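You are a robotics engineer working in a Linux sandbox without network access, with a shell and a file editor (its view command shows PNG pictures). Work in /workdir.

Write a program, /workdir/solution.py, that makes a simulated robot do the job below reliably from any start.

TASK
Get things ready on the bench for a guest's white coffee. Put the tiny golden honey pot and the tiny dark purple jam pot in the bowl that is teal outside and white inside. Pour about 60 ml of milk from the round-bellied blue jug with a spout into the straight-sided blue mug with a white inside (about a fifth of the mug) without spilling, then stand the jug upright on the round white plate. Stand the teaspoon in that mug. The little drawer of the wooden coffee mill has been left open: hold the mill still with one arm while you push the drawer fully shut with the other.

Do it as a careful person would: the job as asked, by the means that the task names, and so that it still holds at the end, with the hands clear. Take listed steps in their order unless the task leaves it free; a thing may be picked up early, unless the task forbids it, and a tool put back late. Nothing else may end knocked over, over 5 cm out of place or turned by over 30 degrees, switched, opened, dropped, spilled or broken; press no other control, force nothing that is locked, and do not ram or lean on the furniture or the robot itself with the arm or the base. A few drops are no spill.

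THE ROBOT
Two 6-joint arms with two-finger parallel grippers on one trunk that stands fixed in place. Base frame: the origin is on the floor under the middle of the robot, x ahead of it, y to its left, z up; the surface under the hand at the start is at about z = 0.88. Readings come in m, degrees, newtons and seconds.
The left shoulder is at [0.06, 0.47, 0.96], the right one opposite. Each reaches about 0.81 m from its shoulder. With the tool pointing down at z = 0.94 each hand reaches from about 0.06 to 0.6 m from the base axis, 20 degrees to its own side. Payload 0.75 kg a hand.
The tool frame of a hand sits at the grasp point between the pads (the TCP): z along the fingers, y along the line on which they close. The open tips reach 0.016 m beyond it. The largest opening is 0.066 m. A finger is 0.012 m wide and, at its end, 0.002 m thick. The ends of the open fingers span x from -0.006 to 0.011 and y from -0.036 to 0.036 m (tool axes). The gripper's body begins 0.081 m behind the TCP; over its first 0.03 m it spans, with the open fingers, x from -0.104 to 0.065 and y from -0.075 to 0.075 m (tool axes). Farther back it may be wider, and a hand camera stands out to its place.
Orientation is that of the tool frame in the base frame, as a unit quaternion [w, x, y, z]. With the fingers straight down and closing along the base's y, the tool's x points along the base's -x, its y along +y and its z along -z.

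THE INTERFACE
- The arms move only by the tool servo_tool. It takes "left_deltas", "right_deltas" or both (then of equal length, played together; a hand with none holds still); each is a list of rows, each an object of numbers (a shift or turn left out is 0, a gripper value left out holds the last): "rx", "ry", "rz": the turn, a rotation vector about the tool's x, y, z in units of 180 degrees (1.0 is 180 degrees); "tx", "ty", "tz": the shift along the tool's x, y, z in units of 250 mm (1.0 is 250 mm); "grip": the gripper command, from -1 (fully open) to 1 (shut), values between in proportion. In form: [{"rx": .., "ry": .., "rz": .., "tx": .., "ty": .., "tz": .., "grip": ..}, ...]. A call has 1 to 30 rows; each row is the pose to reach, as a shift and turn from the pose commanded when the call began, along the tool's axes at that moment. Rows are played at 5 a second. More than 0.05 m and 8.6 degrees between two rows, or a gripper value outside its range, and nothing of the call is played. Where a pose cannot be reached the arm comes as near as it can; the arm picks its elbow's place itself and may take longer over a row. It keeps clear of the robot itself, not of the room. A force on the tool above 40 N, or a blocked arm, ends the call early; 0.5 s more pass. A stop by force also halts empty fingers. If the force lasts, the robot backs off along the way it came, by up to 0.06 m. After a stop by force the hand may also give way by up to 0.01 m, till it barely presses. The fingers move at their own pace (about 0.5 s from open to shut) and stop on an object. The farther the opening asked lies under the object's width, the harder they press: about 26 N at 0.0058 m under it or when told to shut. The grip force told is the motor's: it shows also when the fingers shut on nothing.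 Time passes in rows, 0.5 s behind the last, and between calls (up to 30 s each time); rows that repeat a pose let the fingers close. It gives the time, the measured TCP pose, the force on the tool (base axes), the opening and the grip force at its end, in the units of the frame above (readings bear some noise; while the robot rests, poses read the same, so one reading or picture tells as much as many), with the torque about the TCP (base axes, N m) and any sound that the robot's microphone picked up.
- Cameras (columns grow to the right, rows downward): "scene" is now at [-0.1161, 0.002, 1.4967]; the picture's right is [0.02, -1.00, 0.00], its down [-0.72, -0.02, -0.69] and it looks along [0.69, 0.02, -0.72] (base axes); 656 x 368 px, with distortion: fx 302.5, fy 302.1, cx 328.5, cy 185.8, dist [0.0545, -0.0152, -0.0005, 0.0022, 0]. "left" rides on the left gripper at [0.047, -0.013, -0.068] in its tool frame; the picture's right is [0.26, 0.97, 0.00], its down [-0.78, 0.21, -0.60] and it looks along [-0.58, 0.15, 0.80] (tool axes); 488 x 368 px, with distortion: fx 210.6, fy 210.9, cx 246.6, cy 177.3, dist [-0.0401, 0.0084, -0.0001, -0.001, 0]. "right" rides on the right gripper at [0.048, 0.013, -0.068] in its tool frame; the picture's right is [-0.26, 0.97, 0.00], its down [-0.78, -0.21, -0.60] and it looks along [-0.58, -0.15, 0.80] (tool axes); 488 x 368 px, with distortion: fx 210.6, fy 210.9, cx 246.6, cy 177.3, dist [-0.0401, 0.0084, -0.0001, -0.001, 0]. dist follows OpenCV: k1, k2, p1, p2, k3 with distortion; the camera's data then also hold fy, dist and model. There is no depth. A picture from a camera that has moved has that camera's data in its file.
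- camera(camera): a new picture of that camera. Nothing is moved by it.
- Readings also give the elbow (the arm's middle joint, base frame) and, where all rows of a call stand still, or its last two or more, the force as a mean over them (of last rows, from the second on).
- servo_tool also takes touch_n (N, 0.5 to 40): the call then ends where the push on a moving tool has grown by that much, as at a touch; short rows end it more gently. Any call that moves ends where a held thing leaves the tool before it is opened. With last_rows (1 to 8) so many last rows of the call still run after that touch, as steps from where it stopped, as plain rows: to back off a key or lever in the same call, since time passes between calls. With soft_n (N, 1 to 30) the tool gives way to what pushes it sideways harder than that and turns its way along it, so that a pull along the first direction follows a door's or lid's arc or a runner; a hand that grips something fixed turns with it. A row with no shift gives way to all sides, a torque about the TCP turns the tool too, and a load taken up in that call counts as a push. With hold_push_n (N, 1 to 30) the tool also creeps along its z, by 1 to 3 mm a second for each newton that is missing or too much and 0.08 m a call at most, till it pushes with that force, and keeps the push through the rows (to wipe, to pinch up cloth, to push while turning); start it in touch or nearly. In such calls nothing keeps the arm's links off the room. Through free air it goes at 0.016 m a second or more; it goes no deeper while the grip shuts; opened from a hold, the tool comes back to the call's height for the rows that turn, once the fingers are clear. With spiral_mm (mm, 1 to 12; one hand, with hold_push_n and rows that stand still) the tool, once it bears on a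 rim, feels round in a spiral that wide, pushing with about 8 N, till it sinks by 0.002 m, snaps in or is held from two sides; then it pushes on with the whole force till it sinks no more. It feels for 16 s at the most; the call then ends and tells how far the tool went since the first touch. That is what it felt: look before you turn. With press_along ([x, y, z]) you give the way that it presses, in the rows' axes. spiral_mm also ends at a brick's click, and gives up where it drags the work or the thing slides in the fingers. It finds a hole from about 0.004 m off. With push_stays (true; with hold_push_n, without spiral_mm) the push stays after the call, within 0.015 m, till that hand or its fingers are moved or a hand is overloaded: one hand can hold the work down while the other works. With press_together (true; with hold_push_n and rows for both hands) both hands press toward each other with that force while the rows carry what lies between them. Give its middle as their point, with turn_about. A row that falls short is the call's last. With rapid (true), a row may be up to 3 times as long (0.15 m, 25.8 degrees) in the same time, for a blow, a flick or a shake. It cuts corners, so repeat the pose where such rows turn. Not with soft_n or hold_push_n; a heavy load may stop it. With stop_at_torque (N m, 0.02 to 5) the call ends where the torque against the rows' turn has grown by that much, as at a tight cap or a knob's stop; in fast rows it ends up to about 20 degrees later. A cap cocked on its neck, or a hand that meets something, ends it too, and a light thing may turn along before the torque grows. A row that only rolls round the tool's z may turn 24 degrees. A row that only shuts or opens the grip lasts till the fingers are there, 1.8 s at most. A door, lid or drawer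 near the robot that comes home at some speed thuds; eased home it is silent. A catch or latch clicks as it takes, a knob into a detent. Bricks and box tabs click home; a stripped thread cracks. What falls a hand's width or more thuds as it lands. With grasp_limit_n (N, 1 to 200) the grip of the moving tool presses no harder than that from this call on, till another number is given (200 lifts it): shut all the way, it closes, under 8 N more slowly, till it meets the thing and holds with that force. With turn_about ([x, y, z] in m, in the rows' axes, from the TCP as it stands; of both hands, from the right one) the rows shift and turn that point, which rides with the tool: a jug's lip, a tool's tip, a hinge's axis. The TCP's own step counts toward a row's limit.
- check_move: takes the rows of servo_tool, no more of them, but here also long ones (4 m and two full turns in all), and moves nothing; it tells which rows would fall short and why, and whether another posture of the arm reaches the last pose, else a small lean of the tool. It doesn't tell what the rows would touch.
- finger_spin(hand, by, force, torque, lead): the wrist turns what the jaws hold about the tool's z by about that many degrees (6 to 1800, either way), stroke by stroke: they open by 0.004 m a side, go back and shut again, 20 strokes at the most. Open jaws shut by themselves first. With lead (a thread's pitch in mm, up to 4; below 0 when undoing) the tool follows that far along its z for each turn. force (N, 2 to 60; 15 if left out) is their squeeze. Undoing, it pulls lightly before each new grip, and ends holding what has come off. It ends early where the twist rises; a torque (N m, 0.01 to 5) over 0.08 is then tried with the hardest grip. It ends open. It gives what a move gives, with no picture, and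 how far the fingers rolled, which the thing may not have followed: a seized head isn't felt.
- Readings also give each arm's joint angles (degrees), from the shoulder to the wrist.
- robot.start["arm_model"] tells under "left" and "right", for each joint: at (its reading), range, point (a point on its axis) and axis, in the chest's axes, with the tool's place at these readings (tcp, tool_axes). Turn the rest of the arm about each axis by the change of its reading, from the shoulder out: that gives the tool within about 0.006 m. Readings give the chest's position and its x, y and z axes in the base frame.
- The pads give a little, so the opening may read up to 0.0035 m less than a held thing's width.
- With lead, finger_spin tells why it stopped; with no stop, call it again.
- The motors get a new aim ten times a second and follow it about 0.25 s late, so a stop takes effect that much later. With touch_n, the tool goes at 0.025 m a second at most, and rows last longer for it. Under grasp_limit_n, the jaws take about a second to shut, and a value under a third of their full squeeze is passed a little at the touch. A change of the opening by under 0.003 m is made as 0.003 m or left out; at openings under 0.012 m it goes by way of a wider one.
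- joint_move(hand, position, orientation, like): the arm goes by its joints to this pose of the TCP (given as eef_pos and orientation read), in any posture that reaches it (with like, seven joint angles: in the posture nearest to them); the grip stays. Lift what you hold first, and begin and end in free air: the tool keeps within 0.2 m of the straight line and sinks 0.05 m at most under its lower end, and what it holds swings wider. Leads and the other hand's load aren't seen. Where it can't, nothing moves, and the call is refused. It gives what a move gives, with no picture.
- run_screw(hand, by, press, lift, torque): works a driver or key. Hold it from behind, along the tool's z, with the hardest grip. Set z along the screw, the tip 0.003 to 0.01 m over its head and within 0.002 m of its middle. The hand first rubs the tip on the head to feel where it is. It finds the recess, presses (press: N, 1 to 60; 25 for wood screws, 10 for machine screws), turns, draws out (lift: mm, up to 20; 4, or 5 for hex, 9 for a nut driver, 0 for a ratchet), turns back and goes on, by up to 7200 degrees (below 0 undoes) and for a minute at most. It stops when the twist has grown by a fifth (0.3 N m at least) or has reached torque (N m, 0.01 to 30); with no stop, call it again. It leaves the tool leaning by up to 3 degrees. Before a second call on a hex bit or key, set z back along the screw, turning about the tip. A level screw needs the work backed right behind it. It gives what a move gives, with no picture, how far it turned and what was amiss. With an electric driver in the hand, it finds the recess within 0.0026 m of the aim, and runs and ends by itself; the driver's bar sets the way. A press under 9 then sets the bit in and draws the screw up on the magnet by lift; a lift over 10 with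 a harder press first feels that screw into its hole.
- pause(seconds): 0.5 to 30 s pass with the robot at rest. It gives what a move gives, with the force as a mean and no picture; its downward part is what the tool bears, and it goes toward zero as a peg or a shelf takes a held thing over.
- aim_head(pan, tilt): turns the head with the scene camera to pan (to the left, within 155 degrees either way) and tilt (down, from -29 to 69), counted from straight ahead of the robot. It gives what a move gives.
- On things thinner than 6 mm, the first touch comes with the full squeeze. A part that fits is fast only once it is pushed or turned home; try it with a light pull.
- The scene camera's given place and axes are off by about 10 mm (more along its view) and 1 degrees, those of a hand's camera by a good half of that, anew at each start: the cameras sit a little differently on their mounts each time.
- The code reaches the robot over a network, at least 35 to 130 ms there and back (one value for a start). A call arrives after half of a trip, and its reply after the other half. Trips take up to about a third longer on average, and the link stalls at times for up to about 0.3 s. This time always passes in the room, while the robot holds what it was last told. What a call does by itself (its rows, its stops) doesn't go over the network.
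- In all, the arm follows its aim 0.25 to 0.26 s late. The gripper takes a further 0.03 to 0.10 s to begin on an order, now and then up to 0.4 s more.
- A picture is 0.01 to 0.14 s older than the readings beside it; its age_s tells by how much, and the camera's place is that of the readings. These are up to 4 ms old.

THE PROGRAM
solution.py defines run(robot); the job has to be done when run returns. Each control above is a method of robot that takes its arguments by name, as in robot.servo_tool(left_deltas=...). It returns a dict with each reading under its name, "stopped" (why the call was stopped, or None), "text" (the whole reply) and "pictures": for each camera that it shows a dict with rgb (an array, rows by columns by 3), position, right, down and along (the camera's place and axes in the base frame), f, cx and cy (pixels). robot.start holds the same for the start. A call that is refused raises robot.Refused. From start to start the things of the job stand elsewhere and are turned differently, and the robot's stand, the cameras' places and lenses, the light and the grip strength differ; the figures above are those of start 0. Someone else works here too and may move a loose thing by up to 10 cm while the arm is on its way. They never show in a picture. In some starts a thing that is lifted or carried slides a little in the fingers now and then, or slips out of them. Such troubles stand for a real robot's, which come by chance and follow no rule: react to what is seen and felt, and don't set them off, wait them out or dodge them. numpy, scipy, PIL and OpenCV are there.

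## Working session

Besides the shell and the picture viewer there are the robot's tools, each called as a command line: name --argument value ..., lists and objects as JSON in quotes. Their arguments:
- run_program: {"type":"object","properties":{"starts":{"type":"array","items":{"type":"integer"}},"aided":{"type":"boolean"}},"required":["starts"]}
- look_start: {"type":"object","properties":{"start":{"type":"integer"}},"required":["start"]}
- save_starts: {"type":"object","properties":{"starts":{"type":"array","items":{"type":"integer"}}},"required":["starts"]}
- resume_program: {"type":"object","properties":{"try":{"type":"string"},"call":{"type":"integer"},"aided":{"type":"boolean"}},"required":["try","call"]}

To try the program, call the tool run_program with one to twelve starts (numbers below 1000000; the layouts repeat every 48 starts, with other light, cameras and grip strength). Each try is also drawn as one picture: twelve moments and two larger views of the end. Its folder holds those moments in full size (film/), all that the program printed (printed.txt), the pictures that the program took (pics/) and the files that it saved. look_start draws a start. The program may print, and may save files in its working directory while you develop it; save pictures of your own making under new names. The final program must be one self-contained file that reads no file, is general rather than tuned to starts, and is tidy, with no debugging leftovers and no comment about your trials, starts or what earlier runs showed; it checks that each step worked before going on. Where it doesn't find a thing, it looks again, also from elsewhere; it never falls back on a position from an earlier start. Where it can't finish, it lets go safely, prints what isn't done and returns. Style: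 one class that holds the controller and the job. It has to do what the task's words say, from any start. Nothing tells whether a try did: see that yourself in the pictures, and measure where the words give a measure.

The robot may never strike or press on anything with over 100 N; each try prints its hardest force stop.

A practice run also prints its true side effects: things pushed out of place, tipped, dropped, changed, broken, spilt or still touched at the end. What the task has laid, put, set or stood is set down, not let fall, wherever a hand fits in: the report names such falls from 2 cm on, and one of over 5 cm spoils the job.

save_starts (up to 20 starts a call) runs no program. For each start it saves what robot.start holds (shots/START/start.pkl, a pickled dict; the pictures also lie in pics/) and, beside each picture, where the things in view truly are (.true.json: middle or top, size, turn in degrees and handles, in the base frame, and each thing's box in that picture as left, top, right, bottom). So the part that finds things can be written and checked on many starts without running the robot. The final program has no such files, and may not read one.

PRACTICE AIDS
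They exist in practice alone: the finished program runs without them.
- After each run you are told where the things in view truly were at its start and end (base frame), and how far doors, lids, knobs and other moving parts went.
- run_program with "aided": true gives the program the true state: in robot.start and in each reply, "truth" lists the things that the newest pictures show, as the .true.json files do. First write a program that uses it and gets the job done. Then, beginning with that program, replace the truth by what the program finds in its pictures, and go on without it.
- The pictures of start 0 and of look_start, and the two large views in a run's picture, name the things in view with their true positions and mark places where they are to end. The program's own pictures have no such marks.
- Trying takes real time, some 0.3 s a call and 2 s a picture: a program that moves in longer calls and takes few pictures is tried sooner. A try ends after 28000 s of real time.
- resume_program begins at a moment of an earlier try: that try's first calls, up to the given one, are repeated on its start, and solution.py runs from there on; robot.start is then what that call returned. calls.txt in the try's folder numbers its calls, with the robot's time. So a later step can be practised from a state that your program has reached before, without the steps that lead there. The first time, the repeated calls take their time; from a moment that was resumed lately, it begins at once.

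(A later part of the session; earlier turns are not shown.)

```bash
cd /workdir/dev; cat src/c_vision.py
```

```text
    # ------------------------------------------------------------------ pictures

    def colour_maps(self, camera, rgb):
        """How much each pixel is of each colour, judged against the colour of the bench."""
        logs = np.log(cv2.GaussianBlur(rgb.astype(np.float32), (0, 0), 0.7) + 4)
        tone = np.dstack([logs[..., 0] - logs[..., 1], logs[..., 2] - logs[..., 1], logs[..., 1]])
        bench = self.bench_colour.get(camera, np.array([0.33, -0.54, 4.7]))
        some = tone[::4, ::4].reshape(-1, 3)
        for window in (1,) if camera in self.bench_colour else (2, 1.5, 1):
            alike = (np.abs(some - bench) < (0.07 * window, 0.13 * window, 0.7)).all(1)
            if alike.mean() > 0.05:
                bench = np.median(some[alike], 0)
        self.bench_colour.setdefault(camera, bench)
        red, blue, light = cv2.split(tone - bench.astype(np.float32))
        maps = {"blue": ramp(blue - np.clip(-1.6 * red, 0, 0.55), 0.08, 0.22) * ramp(red, 0.2, 0.08),
                "teal": ramp(red, -0.33, -0.45) * ramp(blue, 0.75, 0.6) * ramp(blue, 0, 0.15),
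                "gold": ramp(blue + 0.7 * np.maximum(red, 0), -0.12, -0.32) * ramp(red, -0.3, -0.15)}
        maps["white"] = (ramp(blue, 0.16, 0.3) * ramp(red, -0.05, -0.15) * ramp(light, -1.0, -0.6)
                         * (1 - maps["blue"]) * (1 - maps["teal"]))
        maps["wood"] = ramp(red, 0.1, 0.2) * (1 - maps["gold"])
        maps["purple"] = maps["wood"] * ramp(blue, -0.25, 0) * ramp(light, -0.6, -0.9)
        maps["dark"] = ramp(light, -0.6, -1.1) * ramp(red, 0.3, 0.15) * ramp(blue, 0.85, 0.7)
        maps["bench"] = ramp(np.abs(red + 0.5 * blue), 0.14, 0.07) * ramp(np.abs(blue - 0.05), 0.33, 0.2)
        small = cv2.medianBlur(np.ascontiguousarray(rgb[::2, ::2]), 11 if camera == "scene" else 41)
        odd = logs - np.log(cv2.resize(small, rgb.shape[1::-1]).astype(np.float32) + 4)
        odd = np.hypot(2.5 * np.maximum(odd[..., 2] - odd[..., 0], 0), np.maximum(np.abs(odd[..., 1]) - 0.2, 0))
        sharp = np.hypot(*np.gradient(cv2.GaussianBlur(logs, (0, 0), 0.8), axis=(0, 1))).max(2)
        sharp = cv2.morphologyEx(ramp(sharp, 0.03, 0.07), cv2.MORPH_CLOSE, cv2.getStructuringElement(cv2.MORPH_ELLIPSE, (13, 13)))
        maps["steel"] = np.maximum(ramp(odd, 0.2, 0.55), 1 - maps["bench"]) * cv2.erode(sharp, None)
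        return maps

    def view(self, camera, picture=None):
        """Take a picture and prepare it for fitting; those of a dark camera are brightened."""
        if picture is None:
            picture = self.robot.camera(camera=camera)["pictures"][camera]
        given = np.eye(4)
        given[:3] = np.array([picture[key] for key in ("right", "down", "along", "position")]).T
        given[:3, :3] = Rotation.from_matrix(given[:3, :3]).as_matrix()
        if camera in HANDS:
            q = self.joints(camera)
            given = self.mount[camera] = np.linalg.inv(self.read_tool(camera, q)) @ given
            travel = min(1.0, np.abs(q - self.last_view.get(camera, q)).max() / (20 * DEG) + 0.2)
            self.loosen(camera + " base", 0.7 * travel, 0.1 * travel)
            self.last_view[camera] = q
        levels = picture["rgb"] + np.float32(14)
        gain = self.gain.setdefault(camera, max(1.0, 150 / np.percentile(levels[..., 0], 85)))
        rgb = np.uint8(np.clip(gain * levels - 13.5, 0, 255))
        view = Record(camera=camera, given=given, lens=picture, size=rgb.shape[:2],
                      maps=self.colour_maps(camera, rgb),
                      shade=np.sqrt(cv2.GaussianBlur(rgb.astype(np.float32), (0, 0), 0.6) + 2) / 4)
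        self.aim(view)
        self.calibrate(view)
        return view

    def camera_pose(self, view):
        pose = view.given @ nudge(self.state[self.slot[view.camera]])
        return self.tool(view.camera) @ pose if view.camera in HANDS else pose

    def aim(self, view):
        """Bring a view's camera pose up to date with the calibration."""
        view.pose = self.camera_pose(view)
        view.back = np.linalg.inv(view.pose)

    @staticmethod
    def project(view, points):
        x, y, z = moved(view.back, points).T
        x, y = x / np.maximum(z, 0.01), y / np.maximum(z, 0.01)
        lens = view.lens
        k1, k2, p1, p2 = lens.get("dist", np.zeros(4))[:4]
        square = np.minimum(x * x + y * y, 3)
        gain = 1 + k1 * square + k2 * square ** 2 + 2 * (p1 * y + p2 * x)
        return np.c_[lens["cx"] + lens["f"] * (x * gain + p2 * square),
                     lens["cy"] + lens.get("fy", lens["f"]) * (y * gain + p1 * square)]

    @staticmethod
    def sample(image, pixels):
        pixels = pixels.astype(np.float32)
        return cv2.remap(image, pixels[..., 0], pixels[..., 1], cv2.INTER_LINEAR)

    def hulls(self, view, name, pose, pieces=None):
        """The picture outlines of a thing's convex pieces."""
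        result, eye = [], (view.pose - pose)[:3, 3] @ pose[:3, :3]
        for colour, points in self.things[name].pieces if pieces is None else pieces:
            edge_on = np.ptp(points[:, 2]) == 0 and eye[2] - points[0, 2] < 0.2 * np.hypot(*eye[:2])
            points = moved(pose, points)
            if edge_on or moved(view.back, points)[:, 2].min() < 0.012:
                colour = "any"
            pixels = self.project(view, points)
            corners = cv2.convexHull(pixels.astype(np.float32), returnPoints=False)[:, 0]
            pixels = pixels[corners]
            if (pixels.max(0) > 0).all() and (pixels.min(0) < view.size[::-1]).all():
                if moved(view.back, points)[:, 2].max() > 0.02:
                    result.append(Record(name=name, colour=colour, points=points[corners], pixels=pixels))
        return result

    def finger_hulls(self, view, side):
        """The outlines of a finger in its own hand's camera: the tip, and the rest as a screen."""
        tip = [[-2.3, 0, 16], [7.5, 0, 16], [7.5, 1, 16], [-2.3, 1, 16]]
        middle = [[-8.3, 0, -15], [10, 0, -15], [14.4, 12.7, -15], [-8, 12.7, -15]]
        root = [[-18, -1, -55], [16, -1, -55], [27, 32, -55], [-18, 32, -55]]
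        pieces = [(colour, (np.array(points) * MM + (0, self.width(view.camera) / 2, 0)) * (1, side, 1))
                  for colour, points in (("dark", tip + middle), ("any", middle + root))]
        return self.hulls(view, "fingers", self.tool(view.camera), pieces)

    @staticmethod
    def paint(hulls, size, origin=0.0, scale=1.0):
        labels = np.full(size, -1, np.int16)
        for i, hull in enumerate(hulls):
            cv2.fillConvexPoly(labels, np.int32((hull.pixels - origin) * scale * 8), i, shift=3)
        return labels

    def screen(self, view, fingers=True):
        """The pixels that the robot's own parts may hide."""
        hidden = np.zeros(view.size, np.uint8)
        for hand in HANDS:
            if hand != view.camera:
                centres, radii = self.arm_balls(hand, self.joints(hand), self.width(hand))
                depths = moved(view.back, centres)[:, 2]
                for pixel, depth, radius in zip(self.project(view, centres), depths, radii):
                    if depth > 0.04:
                        cv2.circle(hidden, tuple(map(int, pixel)), int(view.lens["f"] * (1.15 * radius + 0.003) / depth), 1, -1)
            elif fingers:
                own = self.paint(self.finger_hulls(view, 1) + self.finger_hulls(view, -1), view.size)
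                hidden |= cv2.dilate(np.uint8(own >= 0), np.ones((9, 9)))
        return hidden > 0

    def range_to(self, view, name, pose):
        """A thing's distance from the camera, for the order of drawing; flat things go first."""
        if name == "drawer":
            pose = pose @ shift(y=-0.05)
        far = np.linalg.norm(pose[:2, 3] - view.pose[:2, 3])
        under = {"plate": 1.0, "bowl": 0.06, "spoon": 0.05}.get(name, 0.0)
        return -1.0 if self.things[name].holder in HANDS else far + under

    def scenery(self, view, names):
        """The outlines of these things from far to near, each with its range."""
        hulls = []
        for name in names:
            pose = self.pose(name)
            for hull in self.hulls(view, name, pose):
                hull.range = self.range_to(view, name, pose)
                hulls.append(hull)
        return sorted(hulls, key=lambda hull: -hull.range)

    def ranges(self, view, names):
        """For each pixel, the range of the nearest of these things."""
        hulls = self.scenery(view, names)
        return np.array([hull.range for hull in hulls] + [9.0], np.float32)[self.paint(hulls, view.size)]

    def match(self, view, hulls, reach, hidden):
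        """Slide outlines over the picture to where they fit best.

        Gives the step in pixels, a score up to 1, the share and the pixels in sight, and the pixels explained.
        """
        coloured = [hull for hull in hulls if hull.colour != "any"]
        nothing = Record(step=np.zeros(2), score=0.0, share=0.0, area=0.0, explained=0.0)
        if not coloured:
            return nothing
        pixels = np.concatenate([hull.pixels for hull in coloured])
        low, high = np.maximum(pixels.min(0), -150), np.minimum(pixels.max(0), np.add(view.size[::-1], 150))
        area = min(np.prod(high - low), 2 * sum(cv2.contourArea(np.float32(hull.pixels)) for hull in coloured))
        scale = min(1.0, 36 / np.sqrt(area + 1))
        origin, size, pad = low - 5 / scale, np.int32((high - low) * scale + 11), int(np.ceil(reach * scale))
        colours = np.array([hull.colour for hull in hulls] + ["none"])[self.paint(hulls, size[::-1], origin, scale)]
        body = (colours != "none") & (colours != "any")
        if not body.any():
            return nothing
        window = np.c_[np.eye(2) * scale, pad - origin * scale]

        def cut(image):
            return cv2.warpAffine(image, window, tuple(size + 2 * pad))

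        def total(image, mask):
            return cv2.matchTemplate(image, np.float32(mask), cv2.TM_CCORR)

        clear = cut(np.uint8(~hidden)).astype(np.float32)
        score, weights, explained = 0.0, 0.0, 0.0
        for colour in np.unique(colours[body]):
            inside = colours == colour
            around = (cv2.dilate(np.uint8(inside), np.ones((7, 7))) > 0) & ~inside & (colours != "any")
            amount = cut(view.maps[colour]) * clear
            found, visible = total(amount, inside), total(clear, inside)
            stray = (total(amount, around) + 0.03 * around.sum()) / (total(clear, around) + 0.06 * around.sum() + 1e-3)
            weight = inside.sum() ** 0.25
            score += weight * (found / (visible + 0.05 * inside.sum()) - stray)
            weights += weight
            explained += 2.5 * found - visible
        best = np.unravel_index(np.argmax(score), score.shape)
        in_sight = total(clear, body)[best]
        return Record(step=(np.array(best[::-1]) - pad) / scale, score=1.1 * score[best] / weights,
                      share=in_sight / body.sum(), area=in_sight / scale ** 2, explained=explained[best] / scale ** 2)

    def outline(self, view, hulls, hidden):
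        """Points along the visible colour borders: hull, place in the room, pixel and normal."""
        labels = self.paint(hulls, view.size)
        colours = np.unique([hull.colour for hull in hulls] + ["none"], return_inverse=True)[1]
        rows = [np.zeros((0, 8))]
        for i, hull in enumerate(hulls):
            if hull.colour == "any":
                continue
            sides = np.roll(hull.pixels, -1, 0) - hull.pixels
            lengths = np.hypot(*sides.T) + 1e-9
            marks = np.r_[0, np.cumsum(lengths)]
            along = np.arange(1.5, marks[-1], 3.0)
            side = np.searchsorted(marks, along) - 1
            share = ((along - marks[side]) / lengths[side])[:, None]
            pixels = hull.pixels[side] + sides[side] * share
            normals = sides[side][:, ::-1] * (1, -1) / lengths[side, None]
            points = hull.points[side] * (1 - share) + np.roll(hull.points, -1, 0)[side] * share
            found = np.c_[np.full(len(side), i), points, pixels, normals]
            found = found[((pixels > 4) & (pixels < np.add(view.size[::-1], -5))).all(1)]
            inner, outer = (tuple(np.int32(found[:, 4:6] + found[:, 6:] * step + 0.5).T[::-1]) for step in (-1, 1.6))
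            rows.append(found[(colours[labels[inner]] == colours[i]) & (colours[labels[outer]] != colours[i])
                              & (labels[outer] < i) & ~hidden[outer]])
        rows = np.concatenate(rows)
        return rows[:, 0].astype(int), rows[:, 1:4], rows[:, 4:6], rows[:, 6:]

    def edges(self, view, colours, pixels, normals, reach):
        """Along each normal, the nearby edge where the colour ends, and the trust in it."""
        steps = np.arange(-reach - 3, reach + 3.1, 0.5)
        lines = pixels[:, None] + normals[:, None] * steps[:, None]
        shade = sum(self.sample(view.shade, lines + side * normals[:, None, ::-1] * (1, -1)) for side in (-1, 0, 1)) / 3
        slope = np.linalg.norm(shade[:, 8:-4] - shade[:, 4:-8], axis=2)
        amount = np.zeros(lines.shape[:2])
        for colour in np.unique(colours):
            amount[colours == colour] = self.sample(view.maps[colour], lines[colours == colour])
        sums = np.cumsum(amount, 1)
        drop = (sums[:, 5:-7] - sums[:, :-12] - sums[:, 12:] + sums[:, 7:-5]) / 5
        steps, rows = steps[6:-6], np.arange(len(pixels))
        merit = np.minimum(slope, 1.5) * np.clip(drop + 0.15, 0, 0.7) * np.exp(-0.8 * (steps / reach) ** 2)
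        best = np.clip(merit.argmax(1), 1, len(steps) - 2)
        for _ in range(2):
            best = np.clip(best + np.argmax([slope[rows, best + k] for k in (-1, 0, 1)], 0) - 1, 1, len(steps) - 2)
        before, peak, after = (slope[rows, best + k] for k in (-1, 0, 1))
        offset = steps[best] + 0.25 * np.clip((before - after) / np.minimum(before - 2 * peak + after, -1e-6), -1, 1)
        return pixels + normals * offset[:, None], ramp(peak, 0.15, 0.5) * ramp(drop[rows, best], 0.02, 0.35)

    def slopes(self, view, names, points, normals):
        """How far points of things move along their picture normals with each entry of the state."""
        here = self.project(view, points)
        push = np.stack([((self.project(view, points + step * 1e-5) - here) * normals).sum(1) for step in np.eye(3)], 1) / 1e-5
        push = np.c_[push, np.cross(points, push)]
        result = -push @ self.sensitivity(lambda: self.camera_pose(view), self.blocks_of(view.camera))
        for name in np.unique(names):
            if name == "fingers":
                own = self.sensitivity(lambda: self.tool(view.camera), self.blocks_of(view.camera))
            else:
                own = self.sensitivity(lambda: self.pose(name), self.blocks_of(name))
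            result[names == name] += push[names == name] @ own
        return result

    def correct(self, view, prior, slopes, misses, weights, tolerance):
        """Robust Kalman step from the prior state; gives the new covariance and what is still missed."""
        misses = misses + slopes @ (self.state - prior)
        step = self.state - prior
        for width in (4, 2, 1.3, 1, 1):
            trust = weights / (1 + ((misses - slopes @ step) / (tolerance * width)) ** 2)
            gain = np.eye(len(prior)) + self.covariance @ (slopes.T @ (slopes * trust[:, None]))
            step = np.linalg.solve(gain, self.covariance @ (slopes.T @ (trust * misses)))
        self.state = prior + step
        self.aim(view)
        return np.linalg.solve(gain, self.covariance), misses - slopes @ step

    def spot(self, view, names):
        """Match things near where they are expected: their marks in the picture, and those that are gone."""
        hidden = self.screen(view, fingers="fingers" not in names)
        ranges = self.ranges(view, self.known())
        marks, gone = [], []
        for name in names:
            if name == "fingers":
                groups = [(self.finger_hulls(view, side), hidden) for side in (1, -1)]
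            else:
                hulls = self.scenery(view, ["mill", "drawer"] if name == "mill" else [name])
                groups = [(hulls, hidden | (ranges < min(hull.range for hull in hulls) - 1e-4))] if hulls else []
            for hulls, covered in groups:
                if not hulls:
                    continue
                point = np.mean([hull.points.mean(0) for hull in hulls[:1 if name == "fingers" else None]], 0)
                slopes = self.slopes(view, np.array([name] * 2), np.array([point] * 2), np.eye(2))
                reach = np.clip(3 * np.sqrt(np.diag(slopes @ self.covariance @ slopes.T).max()) + 3, 5, 50)
                fit = self.match(view, hulls, reach, covered)
                if (fit.share > 0.3 or fit.area > 5000) and fit.score > 0.38:
                    size = np.ptp(np.concatenate([hull.pixels for hull in hulls]), axis=0).min()
                    marks.append(Record(name=name, slopes=slopes, step=fit.step, score=fit.score,
                                        spread=(1.5 + 0.03 * min(size, 150)) / fit.share))
                elif fit.share > 0.6 and fit.score < 0.25:
                    gone.append(name)
                self.debug("spot", view, name, fit.step.round(), round(fit.score, 2), round(fit.share, 2), round(reach))
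        return marks, gone

    def fit(self, view, marks, prior):
        """Move the state from the prior to the marks and on to the edges; gives its covariance and how well things fit."""
        self.state = prior.copy()
        spread = np.repeat([mark.spread for mark in marks], 2)
        self.correct(view, prior, np.concatenate([mark.slopes for mark in marks]),
                     np.concatenate([mark.step for mark in marks]), spread ** -2, 2 * spread)
        spotted = [mark.name for mark in marks]
        spotted += ["drawer"] * ("mill" in spotted)
        hidden = self.screen(view, fingers="fingers" not in spotted)
        for reach in (8, 4, 3):
            if "fingers" in spotted:
                hulls = self.finger_hulls(view, 1) + self.finger_hulls(view, -1)
            else:
                hulls = self.scenery(view, [name for name in self.known() if name not in view.gone])
            for hull in hulls:
                hull.colour = hull.colour if hull.name in spotted else "any"
            index, points, pixels, normals = self.outline(view, hulls, hidden)
            if len(index) < 8:
                self.state = prior
                return self.covariance, {}
            owners, colours = (np.array([getattr(hull, key) for hull in hulls])[index] for key in ("name", "colour"))
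            found, trust = self.edges(view, colours, pixels, normals, reach)
            noise = np.hypot(0.4, 0.4 * MM * view.lens["f"] / moved(view.back, points)[:, 2])
            names, group, counts = np.unique(owners, return_inverse=True, return_counts=True)
            weights = trust * np.minimum(0.5, 14 / counts[group]) / noise ** 2
            covariance, left = self.correct(view, prior, self.slopes(view, owners, points, normals),
                                            ((found - self.project(view, points)) * normals).sum(1),
                                            weights, noise * (0.5 + reach / 4))
        shares = np.bincount(group, (trust > 0.2) & (np.abs(left) < 2 * noise + 0.5)) / counts
        return (covariance + covariance.T) / 2, dict(zip(names[counts > 8].tolist(), shares[counts > 8]))

    def register(self, view, names=None):
        """Fit the expected things to a view and update the state; notes which were seen or are gone."""
        if names is None:
            names = [name for name in self.known() if self.things[name].holder in (None,) + HANDS]
        prior = self.state.copy()
        self.aim(view)
        marks, view.gone = self.spot(view, names)
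        view.seen = {}
        while marks:
            covariance, seen = self.fit(view, marks, prior)
            misfits = [mark for mark in marks if seen.get(mark.name, 1) < np.clip(1 - mark.score, 0.2, 0.35)]
            if not misfits:
                self.covariance, view.seen = covariance, seen
                break
            worst = min(misfits, key=lambda mark: mark.score)
            marks, self.state = [mark for mark in marks if mark is not worst], prior
            view.gone.append(worst.name)
        self.aim(view)
        self.debug("register", view)
        return view

    def calibrate(self, view):
        """Find where a hand's camera sits from its open fingers, unless that is known or they fit badly."""
        if view.camera in self.uncalibrated and self.width(view.camera) > 0.9 * OPEN:
            state, covariance = self.state.copy(), self.covariance.copy()
            if self.register(view, ["fingers"]).seen.get("fingers", 0) > 0.75:
                self.uncalibrated.remove(view.camera)
            else:
                self.state, self.covariance = state, covariance
                self.aim(view)

    def find_slid_jug(self, view):
        """Fit the jug anew whose handle has slid along the fingers and swung between them; gives how well it fits."""
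        tool, hidden = self.tool(view.camera), self.screen(view)
        state, covariance = self.state, self.covariance

        def matched(pose, reach):
            fit = self.match(view, self.hulls(view, "jug", pose), reach, hidden)
            step = np.r_[fit.step, 0] * (view.back @ pose @ shift(z=0.07))[2, 3] / view.lens["f"]
            return Record(pose=shift(*view.pose[:3, :3] @ step) @ pose, score=fit.score)

        def fitted(pose):
            self.state, self.covariance = state.copy(), covariance.copy()
            self.assume("jug", np.linalg.inv(tool) @ pose, 5, 6, holder=view.camera)
            self.register(view, ["jug"])
            self.loosen("jug", 3, 3)
            return self.register(view, ["jug"]).seen.get("jug", 0) + matched(self.pose("jug"), 0).score

        bend, along, swing = grid((1, 2, 3), np.array([-25, -12, 0, 12]) * MM, np.arange(-70, 21, 10) * DEG)
        pinched = np.array(JUG_HANDLE)[np.int32(bend)] * MM
        turned = shift(*-self.own_pose("jug")[:3, 3]) @ self.own_pose("jug")
        poses = tool @ shift(TIP[0], 0, along) @ turn("y", swing) @ turned @ shift(*-pinched.T)
        guesses = sorted((matched(pose, 30) for pose in poses), key=lambda guess: -guess.score)[:16]
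        fitted(max([self.pose("jug")] + [guess.pose for guess in guesses], key=fitted))
        return view.seen.get("jug", 0)

    def others(self, name):
        return [other for other in self.known() if name not in (other, self.things[other].holder)]

    def misleading(self, view, name):
        """The pixels that tell nothing about a thing: the robot's, and those of things that look alike."""
        self.aim(view)
        alike = [other for other in self.others(name) if name == "spoon" or {name, other} == {"jug", "mug"}]
        return self.screen(view) | (cv2.dilate(np.uint8(self.ranges(view, alike) < 9), np.ones((5, 5))) > 0)

    def trial(self, views, name):
        """A function that matches a standing thing to the views at a place and heading, and tells how it fits."""
        thing = self.things[name]
        pieces = thing.pieces[:6] if name == "mill" else thing.pieces
        if name == "mill":
            pieces = [("wood", moved(self.own_pose("drawer"), self.things["drawer"].pieces[0][1]))] + pieces
        covers = [(self.misleading(view, name), self.ranges(view, self.others(name))) for view in views]

        def attempt(place, angle, reach):
            pose = shift(place[0], place[1], BENCH) @ turn("z", angle)
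            corners = moved(shift(place[0], place[1], BENCH + thing.blob[1] * MM), np.eye(3) * (MM, MM, 0))
            sums = np.array([0, 0, 0, 0, 1e-6])
            for view, (hidden, ranges) in zip(views, covers):
                here = self.project(view, corners)
                per_metre = (here[:2] - here[2]).T / MM
                size = np.linalg.norm(per_metre) / 1.4 + 1
                fit = self.match(view, self.hulls(view, name, pose, pieces), min(reach * size, 60),
                                 hidden | (ranges < self.range_to(view, name, pose)))
                step = np.clip(np.linalg.lstsq(per_metre, fit.step, rcond=None)[0], -2 * reach, 2 * reach)
                weight = fit.share ** 2 * min(size / 400, 1.5)
                sums += weight * np.r_[step, fit.score, 0, 1]
                sums[3] += fit.explained / (size * thing.blob[2] * MM) ** 2
            score = sums[2] / (sums[4] + 0.15)
            return Record(place=place[:2] + sums[:2] / sums[4], angle=angle, score=score, explained=sums[3],
                          merit=sums[2] if name == "spoon" else score + 0.3 * sums[3])

        return attempt

    def stand(self, name, place, angle, doubt_mm=20):
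        """Take a thing to be standing on the bench about there."""
        self.assume(name, shift(place[0], place[1], BENCH) @ turn("z", angle), (doubt_mm, doubt_mm, 0.2),
                    (0.05, 0.05, 12 if self.things[name].turns > 1 else 0))

    def set_drawer(self, gap):
        self.assume("drawer", shift(y=-gap), (0, 2, 0), 0, holder="mill")

    def drawer_gap(self):
        return -self.own_pose("drawer")[1, 3]

    def measure_drawer(self, views):
        """Find the gap by which the drawer stands open, as the one that explains the views best."""
        mill, gaps, merits = self.pose("mill"), np.arange(0, DRAWER_TRAVEL, 0.003), []
        for gap in gaps:
            self.set_drawer(gap)
            merits.append(self.trial(views, "mill")(mill[:2, 3], heading_of(mill), 0).explained)
        self.debug("drawer", (np.array(merits) - max(merits)).round(2))
        self.set_drawer(gaps[np.argmax(merits)] + 0.003)
        for view in views:
            self.register(view, ["mill"])

    def blobs(self, views, name):
        """The likeliest places on the bench for a thing, by patches of its colour in the views."""
        colour, height, radius = self.things[name].blob
        xs, ys = np.arange(0.14, 0.72, 0.005), np.arange(-0.6, 0.62, 0.005)
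        places = np.c_[grid(xs, ys).T, np.full(len(xs) * len(ys), BENCH + height * MM)]
        strength, weights = 0.0, 0.3
        for view in views:
            clear = np.float32(~self.misleading(view, name))
            pixels = self.project(view, places).reshape(len(xs), len(ys), 2)
            amount, bench = (self.sample(view.maps[key] * clear, pixels) for key in (colour, "bench"))
            patch = cv2.GaussianBlur(amount, (0, 0), radius / 9) - cv2.GaussianBlur(amount, (0, 0), radius / 4)
            strength += patch * (cv2.GaussianBlur(bench, (0, 0), 7) ** 2 if radius < 30 else 1)
            weights += cv2.GaussianBlur(self.sample(clear, pixels), (0, 0), 2)
        strength /= weights
        peaks = ((strength >= cv2.dilate(strength, np.ones((7, 7)))) & (strength > 0.003)).ravel()
        places = places[peaks][np.argsort(-strength.ravel()[peaks])]
        return places[self.distance(places * (1, 1, 0) + (0, 0, BENCH + 0.012), self.others(name), clutter=False) > 0.008]

    def search(self, views, name):
        """Look for a thing standing anywhere on the bench; tells whether it was found."""
        thing, attempt, fits = self.things[name], self.trial(views, name), []
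        for place in self.blobs(views, name)[:12 if thing.turns == 1 else 7]:
            angles = np.arange(0, thing.turns, 2) * 2 * np.pi / thing.turns
            fit = max((attempt(place, angle, 0.008 + 0.4 * thing.blob[2] * MM) for angle in angles), key=lambda f: f.merit)
            angles = fit.angle + np.arange(-3, 4) * np.pi / thing.turns if thing.turns > 1 else angles
            fits.append(max((attempt(fit.place, angle, 0.006) for angle in angles), key=lambda f: f.merit))
            self.debug("candidate", name, round(fits[-1].score, 2), round(fits[-1].merit, 2), fits[-1].place.round(3), round(fits[-1].angle / DEG))
        best = max(fits, key=lambda f: f.score, default=None)
        if best is None or best.score < thing.sure:
            return False
        self.stand(name, best.place, best.angle)
        return True

    def orient(self, views, name):
        """Try all headings of a fitted thing on the views, and fit it anew if another is better."""
        pose, attempt = self.pose(name), self.trial(views, name)
        angles = heading_of(pose) + np.arange(36) * 10 * DEG
        merits = np.array([attempt(pose[:2, 3], angle, 0).explained for angle in angles])
        self.debug("orient", name, round(angles[0] / DEG), (merits - merits[0]).round(2))
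        if merits.max() > merits[0] + 0.05:
            self.stand(name, pose[:2, 3], angles[merits.argmax()], 6)
            for view in views:
                self.register(view, [name])

    def locate(self, views):
        """Find whatever is unknown or has moved, in a view of the head and views of the hands."""
        for name in self.register(views[0]).gone:
            self.things[name].pose = None
        lost = [name for name, thing in self.things.items() if thing.pose is None and thing.blob]
        large = [name for name in lost if self.things[name].blob[2] > 30]
        if "mill" in lost:
            self.set_drawer(0.75 * DRAWER_TRAVEL)
        for names, usable in ((large, views[:1]), (lost, views)):
            found = [name for name in names if self.things[name].pose is None and self.search(usable, name)]
            self.register(views[0], found)
            for view in views[1:]:
                self.register(view)
            for name in [name for name in found if name in large]:
                if name in views[0].gone and not any(name in view.seen for view in views[1:]):
                    self.things[name].pose = None
                elif self.things[name].turns > 1:
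                    self.orient(views, name)
        if "mill" in self.known():
            self.measure_drawer(views)
```

```bash
cd /workdir/dev; cat src/d_motion.py
```

```text
    # ------------------------------------------------------------------ clearance

    def arm_balls(self, hand, q, width, load=None):
        """Centres and radii of balls that cover an arm; those of its load and its fingers come first."""
        base = self.base(hand)
        elbow, tool = self.links(base, q + self.state[self.slot[hand + " joints"]])
        carried, own = (self.things[load[0]].balls, load[1]) if load else (np.zeros((0, 4)), np.eye(4))
        finger = FINGER_BALLS + (0, width / 2, 0, 0)
        balls = np.r_[finger, finger * (1, -1, 1, 1), HAND_BALLS]
        along = np.arange(6)[:, None] / 6
        upper = base[:3, 3] + (elbow[..., None, :3, 3] - base[:3, 3]) * along[2:]
        centres = [moved(tool @ own, carried[:, :3]), moved(tool, balls[:, :3]), moved(elbow, along * (0, 0, FOREARM)), upper]
        return np.concatenate(centres, -2), np.r_[carried[:, 3], balls[:, 3], LINK_RADII]

    def distance(self, points, names, clutter=True):
        """Distance from points to the named things and to the clutter on the bench."""
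        result = np.full(points.shape[:-1], 1.0, np.float32)
        points = points.astype(np.float32)
        if clutter and self.clutter is not None:
            cells = np.clip(np.int32((points[..., :2] - self.clutter.origin) / self.clutter.cell + 0.5),
                            0, np.array(self.clutter.gap.shape) - 1)
            gap = self.clutter.gap[cells[..., 0], cells[..., 1]]
            result = np.hypot(gap, np.maximum(points[..., 2] - BENCH - self.clutter.height, 0))
        for name in names:
            pose = self.pose(name).astype(np.float32)
            local = (points - pose[:3, 3]) @ pose[:3, :3]
            close = np.abs(local).max(-1) < (0.32 if name == "mill" else 0.19)
            x, y, z = local[close].T
            for cx, cy, hx, hy, rounding, low, high, wall in self.things[name].solids.astype(np.float32):
                side = np.hypot(np.maximum(np.abs(x - cx) - hx, 0), np.maximum(np.abs(y - cy) - hy, 0)) - rounding
                side = np.maximum(side, -side - wall) if wall else side
                rise = np.maximum(low - z, z - high)
                gap = np.hypot(np.maximum(side, 0), np.maximum(rise, 0)) + np.minimum(np.maximum(side, rise), 0)
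                result[close] = np.minimum(result[close], gap)
        return result

    def map_clutter(self, view):
        """Mark the parts of the bench on which something other than the things of the job lies."""
        cell, origin = 0.005, np.array([0.1, -0.8])
        xs, ys = origin[0] + cell * np.arange(150), origin[1] + cell * np.arange(320)
        places = np.c_[grid(xs, ys).T, np.full(len(xs) * len(ys), BENCH + 0.02)]
        pixels = self.project(view, places).reshape(len(xs), len(ys), 2)
        explained = cv2.dilate(np.uint8(self.ranges(view, self.known()) < 9), np.ones((9, 9))) > 0
        odd = self.sample(np.float32((view.maps["bench"] < 0.3) & ~explained & ~self.screen(view)), pixels) > 0.5
        self.bench_front = min([self.bench_front] + [self.pose(name)[0, 3] for name in self.known()
                                                     if self.things[name].holder is None])
        odd[xs < self.bench_front] = False
        odd = cv2.morphologyEx(np.uint8(odd), cv2.MORPH_OPEN, np.ones((4, 4)))
        self.clutter = Record(origin=origin, cell=cell, height=0.055,
                              gap=cv2.distanceTransform(1 - odd, cv2.DIST_L2, 5) * cell - 0.002)
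        self.debug("clutter")

    def clearance(self, hand, poses, opening, load=None, near=(), later=()):
        """The smallest gap round an arm at each tool pose; a joint near its stop counts as a small gap.

        load is a held thing's name with its pose in the tool frame. The fingers and the load may
        touch what is named in near, which may include "bench". later holds tool poses at
        which the other arm is going to be, if not where it is.
        """
        q = self.solve(hand, poses)
        reached = ~np.isnan(q[..., 0])
        result, q = np.full(reached.shape, -1.0), q[reached]
        if not len(q):
            return result
        load = load and (load[0], np.broadcast_to(load[1], poses.shape)[reached])
        centres, radii = self.arm_balls(hand, q, opening, load)
        count = len(radii) - len(HAND_BALLS) - len(LINK_RADII)
        names = [name for name in self.known()
                 if self.things[name].holder not in HANDS and (load is None or name != load[0])]
        gaps = np.c_[self.distance(centres[:, :count], [name for name in names if name not in near]),
                     self.distance(centres[:, count:], names)]
        above = centres[..., 2] - BENCH
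        above[:, :count] += "bench" in near
        gaps = np.minimum(gaps, above) - radii
        other = HANDS[hand == "left"]
        for posture in self.solve(other, later) if len(later) else [self.joints(other)]:
            for centre, radius in zip(*self.arm_balls(other, posture, self.width(other), self.load(other))):
                if np.linalg.norm(centres[:, -12] - centre, axis=-1).min() < 0.45:
                    gaps = np.minimum(gaps, np.linalg.norm(centres - centre, axis=-1) - radii - radius - 0.015)
        stops = np.minimum(q - JOINT_LOW, JOINT_HIGH - q) * (0.1, 0.1, 0.06, 0.1, 0.14, 0.1)
        result[reached] = np.minimum(gaps.min(-1), stops.min(-1))
        return result

    def load(self, hand):
        name = self.held(hand)
        return name and (name, self.own_pose(name))

    # ------------------------------------------------------------------ moving

    @staticmethod
    def line(start, goal, step=0.01):
        """Tool poses along the straight way, without its start."""
        length, angle = apart(start, goal)
        count = int(max(length, 0.16 * angle) / step) + 1
        shares = np.arange(1, count + 1)[:, None] / count
        poses = shift(*(start[:3, 3] + shares * (goal - start)[:3, 3]).T)
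        swing = Rotation.from_matrix(goal[:3, :3] @ start[:3, :3].T).as_rotvec()
        poses[:, :3, :3] = Rotation.from_rotvec(shares * swing).as_matrix() @ start[:3, :3]
        return poses

    def route(self, hand, goal, upright=False):
        """A free way of the tool to a pose; with upright the tool turns about the vertical only.

        A load is kept over the bench where that can be done.
        """
        start, load = self.tool(hand, np.clip(self.joints(hand), JOINT_LOW + DEG, JOINT_HIGH - DEG)), self.load(hand)
        opening = max(self.width(hand), self.opening[hand])
        ends = np.array([start, goal])
        end_gaps = self.clearance(hand, ends, opening, load)

        def passable(poses, margin):
            away = np.linalg.norm(poses[:, None, :3, 3] - ends[:, :3, 3], axis=-1)
            needed = np.minimum((end_gaps - 0.003 + 0.2 * away).min(1), margin)
            return self.clearance(hand, poses, opening, load) > np.maximum(needed, -0.03)

        def leg(first, last):
            """The straight way, or where the joints can't follow that, the way on which they turn evenly."""
            poses = self.line(first, last)
            q = self.solve(hand, np.r_[first[None], poses])
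            if np.abs(np.diff(q, axis=0)).max() < 25 * DEG:
                return poses
            if not upright and not np.isnan(q[[0, -1]]).any():
                return self.tool(hand, np.linspace(q[0], q[-1], int(np.abs(q[-1] - q[0]).max() / (2 * DEG)) + 2)[1:])

        nodes = np.array([start, goal, shift(z=0.06) @ start, shift(z=0.06) @ goal])
        for margin, count, scatter in ((0.025, 60, 1.0), (0.022, 300, 1.4), (0.018, 600, 1.8), (0.013, 800, 2.0),
                                       (0.008, 800, 2.5)):
            straight = self.line(start, goal, 0.003)
            picks = self.random.integers(len(straight), size=count)
            extra = straight[picks]
            swings = self.random.normal(size=(count, 3)) * scatter * ((0, 0, 0.5) if upright else (0.25, 0.25, 0.5))
            swings[:, 2] += 2 * np.pi * picks / len(straight) * self.random.choice((-1, 0, 0, 1), count) * (scatter > 1)
            extra[:, :3, :3] = Rotation.from_rotvec(swings).as_matrix() @ extra[:, :3, :3]
            extra[:, :3, 3] += self.random.normal(size=(count, 3)) * scatter * 0.05 + (0, 0, 0.04 * scatter)
            extra[:, :2, 3] += (SHOULDER[hand] - extra[:, :3, 3])[:, :2] * self.random.random((count, 1)) * 0.1 * scatter
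            nodes = np.concatenate([nodes, extra[passable(extra, margin) & (extra[:, 0, 3] > 0.16)]])
            lengths, angles = apart(nodes[:, None], nodes[None])
            q = self.solve(hand, nodes)
            strokes = np.nan_to_num(np.abs(q[:, None] - q).max(-1), nan=9.0)
            costs = np.maximum(lengths, 0.3 * angles) + 0.05 * strokes + 0.02
            if load:
                overhang = ramp((nodes @ load[1])[:, 0, 3] - self.bench_front, 0.06, -0.03)
                costs += 0.5 * costs * (overhang[:, None] + overhang)
            costs[(strokes > 150 * DEG) | (angles > 170 * DEG)] = np.inf if upright else 3.0
            cleared = {}
            for _ in range(200):
                totals, before = dijkstra(costs, indices=1, return_predecessors=True)
                if np.isinf(totals[0]):
                    break
                path, node = [], 0
                while node != 1:
                    edge = (node, before[node])
                    if edge not in cleared:
                        poses = leg(*nodes[list(edge)])
                        if poses is None or not passable(poses, margin).all():
                            costs[edge] = costs[edge[::-1]] = np.inf
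                            break
                        cleared[edge] = poses
                    path.append(cleared[edge])
                    node = edge[1]
                else:
                    return np.concatenate(path)
        raise RuntimeError(f"the {hand} arm has no free way")

    def lag(self, hand, q, rising):
        """How far from their command friction and weight leave the joints, by the way they last turned."""
        elbow, tool = self.links(np.eye(4), q)
        lever = np.hypot(*(tool @ shift(z=-0.12))[:2, 3]) + 0.6 * np.hypot(*elbow[:2, 3])
        usual = np.where(rising, (-0.22, 0.15, 0, -0.22, -0.22, -0.22), (0.22, 0.5 + 3.5 * lever, 0.8, 0.22, 0.22, 0.22))
        return usual * DEG + np.where(rising, *self.trim[hand])

    def place_joints(self, hand, q):
        """Go to joint angles by the robot's own joint move, which also sets the command anew."""
        pose = self.read_tool(hand, q)
        self.now = self.robot.joint_move(
            hand=hand, position=pose[:3, 3].tolist(),
            orientation=np.roll(Rotation.from_matrix(pose[:3, :3]).as_quat(), 1).tolist(),
            like=np.insert(q * SENSE[hand] / DEG, 2, 0).tolist())
        self.command[hand] = self.joints(hand) if self.now["stopped"] else q

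    def play(self, hand, commands):
        """Send joint commands as rows of tool poses; after a stop the arm is left at ease where it is."""
        for part in np.split(commands, range(30, len(commands), 30)):
            steps = np.linalg.inv(self.read_tool(hand, self.command[hand])) @ self.read_tool(hand, part)
            values = np.c_[steps[:, :3, 3] / 0.25, Rotation.from_matrix(steps[:, :3, :3]).as_rotvec() / np.pi,
                           np.full(len(part), 1 - 2 * self.opening[hand] / OPEN)]
            rows = [dict(zip(("tx", "ty", "tz", "rx", "ry", "rz", "grip"), row)) for row in values.tolist()]
            self.now = self.robot.servo_tool(**{hand + "_deltas": rows})
            self.command[hand], stopped = part[-1], self.now["stopped"]
            if stopped:
                q = self.joints(hand)
                self.place_joints(hand, q - (self.lag(hand, q, True) + self.lag(hand, q, False)) / 2)
                raise RuntimeError(f"the {hand} arm was {stopped.split(';')[0]}")

    def take_turns(self, start, wanted):
        """Joint angles along a way on which a stretched arm never lifts its shoulder while its elbow bends.

        With a heavy load, the friction of that move reads as a force that stops the arm.
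        """
        steps, nod = [start], 0.15 * DEG
        for i, q in enumerate(wanted):
            change = q - steps[-1]
            if steps[-1][2] > self.stretched or change[1] > 0 or change[2] < -nod:
                steps.append(q)
            elif np.abs(change).max() > 2 * DEG or i == len(wanted) - 1:
                for goal in np.linspace(steps[-1], q, int(change[2] / (3.5 * DEG)) + 2)[1:]:
                    lifted = goal - nod * np.eye(6)[1]
                    lifted[2] = min(steps[-1][2], goal[2]) - nod
                    steps += [lifted, lifted, goal, goal]
        return np.array(steps[1:])

    def lead(self, hand, wanted, pace):
        """Move through joint angles, leading each joint by its lag."""
        if self.held(hand) == "jug":
            wanted = self.take_turns(self.joints(hand), wanted)
        commands, rising, anchor = [self.command[hand]], self.rising[hand], self.joints(hand)
        for q in wanted:
            moving = np.abs(q - anchor) > 0.1 * DEG
            rising, anchor = np.where(moving, q > anchor, rising), np.where(moving, q, anchor)
            commands.append(q - self.lag(hand, q, rising))
        commands = np.array(commands)
        given, true = self.read_tool(hand, commands), self.tool(hand, np.r_[self.joints(hand)[None], wanted])
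        strokes = np.abs(np.diff(commands, axis=0)).max(1)
        efforts = [strokes / (13 * DEG), 1.5 * (strokes == 0)]
        for poses, share in ((given, 1.0), (true, pace)):
            lengths, angles = apart(poses[1:], poses[:-1])
            efforts += [lengths / (0.045 * share), angles / (7.8 * DEG * share)]
        efforts = np.r_[0, np.cumsum(np.max(efforts, 0) + 1e-6)]
        marks = np.linspace(0, efforts[-1], int(efforts[-1]) + 2)[1:]
        if len(marks) > 3:
            marks = np.r_[0.4 * marks[0], marks[:-1], 0.3 * marks[-2] + 0.7 * marks[-1], marks[-1]]
        self.rising[hand] = rising
        self.play(hand, np.array([np.interp(marks, efforts, joint) for joint in commands.T]).T)

    def follow(self, hand, path, pace=1.0, free=True):
        """Move along true tool poses. In free air the lag is learned, and a stop by friction is gone through slowly."""
        wanted = self.solve(hand, path)
        if np.isnan(wanted).any():
            raise RuntimeError(f"the {hand} arm does not reach")
        for stops in range(3):
            try:
                self.lead(hand, wanted, pace / (1 + stops))
                break
            except RuntimeError as trouble:
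                if stops == 2 or not free or "force" not in str(trouble) or self.joints(hand)[2] > 50 * DEG:
                    raise
                self.stretched = 52 * DEG
                wanted = wanted[np.abs(wanted - self.joints(hand)).max(1).argmin():]
        if free:
            rising, misses = self.rising[hand], np.clip(self.joints(hand) - wanted[-1], -1.5 * DEG, 1.5 * DEG)
            self.trim[hand] = np.clip(self.trim[hand] + [misses * rising, misses * ~rising], -3.5 * DEG, 3.5 * DEG)

    def settle(self, hand, goal, tolerance):
        """Take out what is left between the tool and its goal, unless the bench holds the fingertips up."""
        tolerance += 0.0015 * ramp(self.joints(hand)[2], 60 * DEG, 35 * DEG)
        for _ in range(3):
            tool = self.tool(hand)
            if self.now[hand + "_ft_force"][2] > 14 and (tool @ shift(*TIP))[2, 3] < BENCH + 0.008:
                goal = shift(z=max(tool[2, 3] - goal[2, 3], 0)) @ goal
            length, angle = apart(tool, goal)
            if max(length, 0.08 * angle) < tolerance:
                break
            self.follow(hand, goal[None])
        self.debug("settle", hand, ((self.tool(hand) - goal)[:3, 3] / MM).round(1), (self.trim[hand] / DEG).round(1).tolist())

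    def slide(self, hand, goal, pace, free=True):
        """Move straight toward a tool pose."""
        self.follow(hand, self.line(self.tool(hand), goal, 0.003), pace, free)

    def reach(self, hand, goal, tolerance=0.0015):
        self.slide(hand, goal, 0.4)
        self.settle(hand, goal, tolerance)

    def withdraw(self, hand):
        """Draw the fingers back along themselves, as far as the arm can."""
        path = self.tool(hand) @ shift(z=-np.arange(1, 15) * 0.005)
        path = path[np.cumsum(np.isnan(self.solve(hand, path)[:, 0])) == 0]
        if len(path):
            self.follow(hand, path, 0.4, free=False)

    def travel(self, hand, goal, tolerance=0.008):
        """Move to a tool pose by a free way.

        The jug tips no more than it does at the ends, and goes gently, in short stretches with its hold felt after each.
        """
        load = self.held(hand)
        path = self.route(hand, goal, upright=load == "jug")
        for stretch in np.array_split(path, len(path) // 7 + 1 if load == "jug" else 1):
            self.follow(hand, stretch, {None: 1.0, "jug": 0.5}.get(load, 0.75))
            if load:
                self.check_load(hand)
        self.settle(hand, goal, tolerance)

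    def grip(self, hand, opening):
        self.opening[hand] = opening
        self.play(hand, self.command[hand][None])

    @staticmethod
    def lookout(hand, closer=0.0):
        """Where a hand waits: out of the head's sight, with its camera on the middle of the bench."""
        side = 1 if hand == "left" else -1
        return shift(0.27, (0.36 - closer) * side, BENCH + 0.29) @ pointing((150 * closer - 62) * DEG * side, 18 * DEG)

    def park(self, hand, closer=0.0):
        """Go to the lookout; a hand with the jug goes near it and keeps the jug upright."""
        goal, load = self.lookout(hand, closer), self.load(hand)
        if load and load[0] == "jug":
            goals = self.tool_for("jug", shift(0.3, goal[1, 3], BENCH + 0.1) @ turn("z", np.arange(12) * 30 * DEG))
            goal = goals[self.merit(hand, goals, self.clearance(hand, goals, self.width(hand), load)).argmax()]
        if apart(self.tool(hand), goal)[0] > 0.05:
            self.travel(hand, goal, 0.05)
        if not load and self.opening[hand] < OPEN:
            self.grip(hand, OPEN)
```

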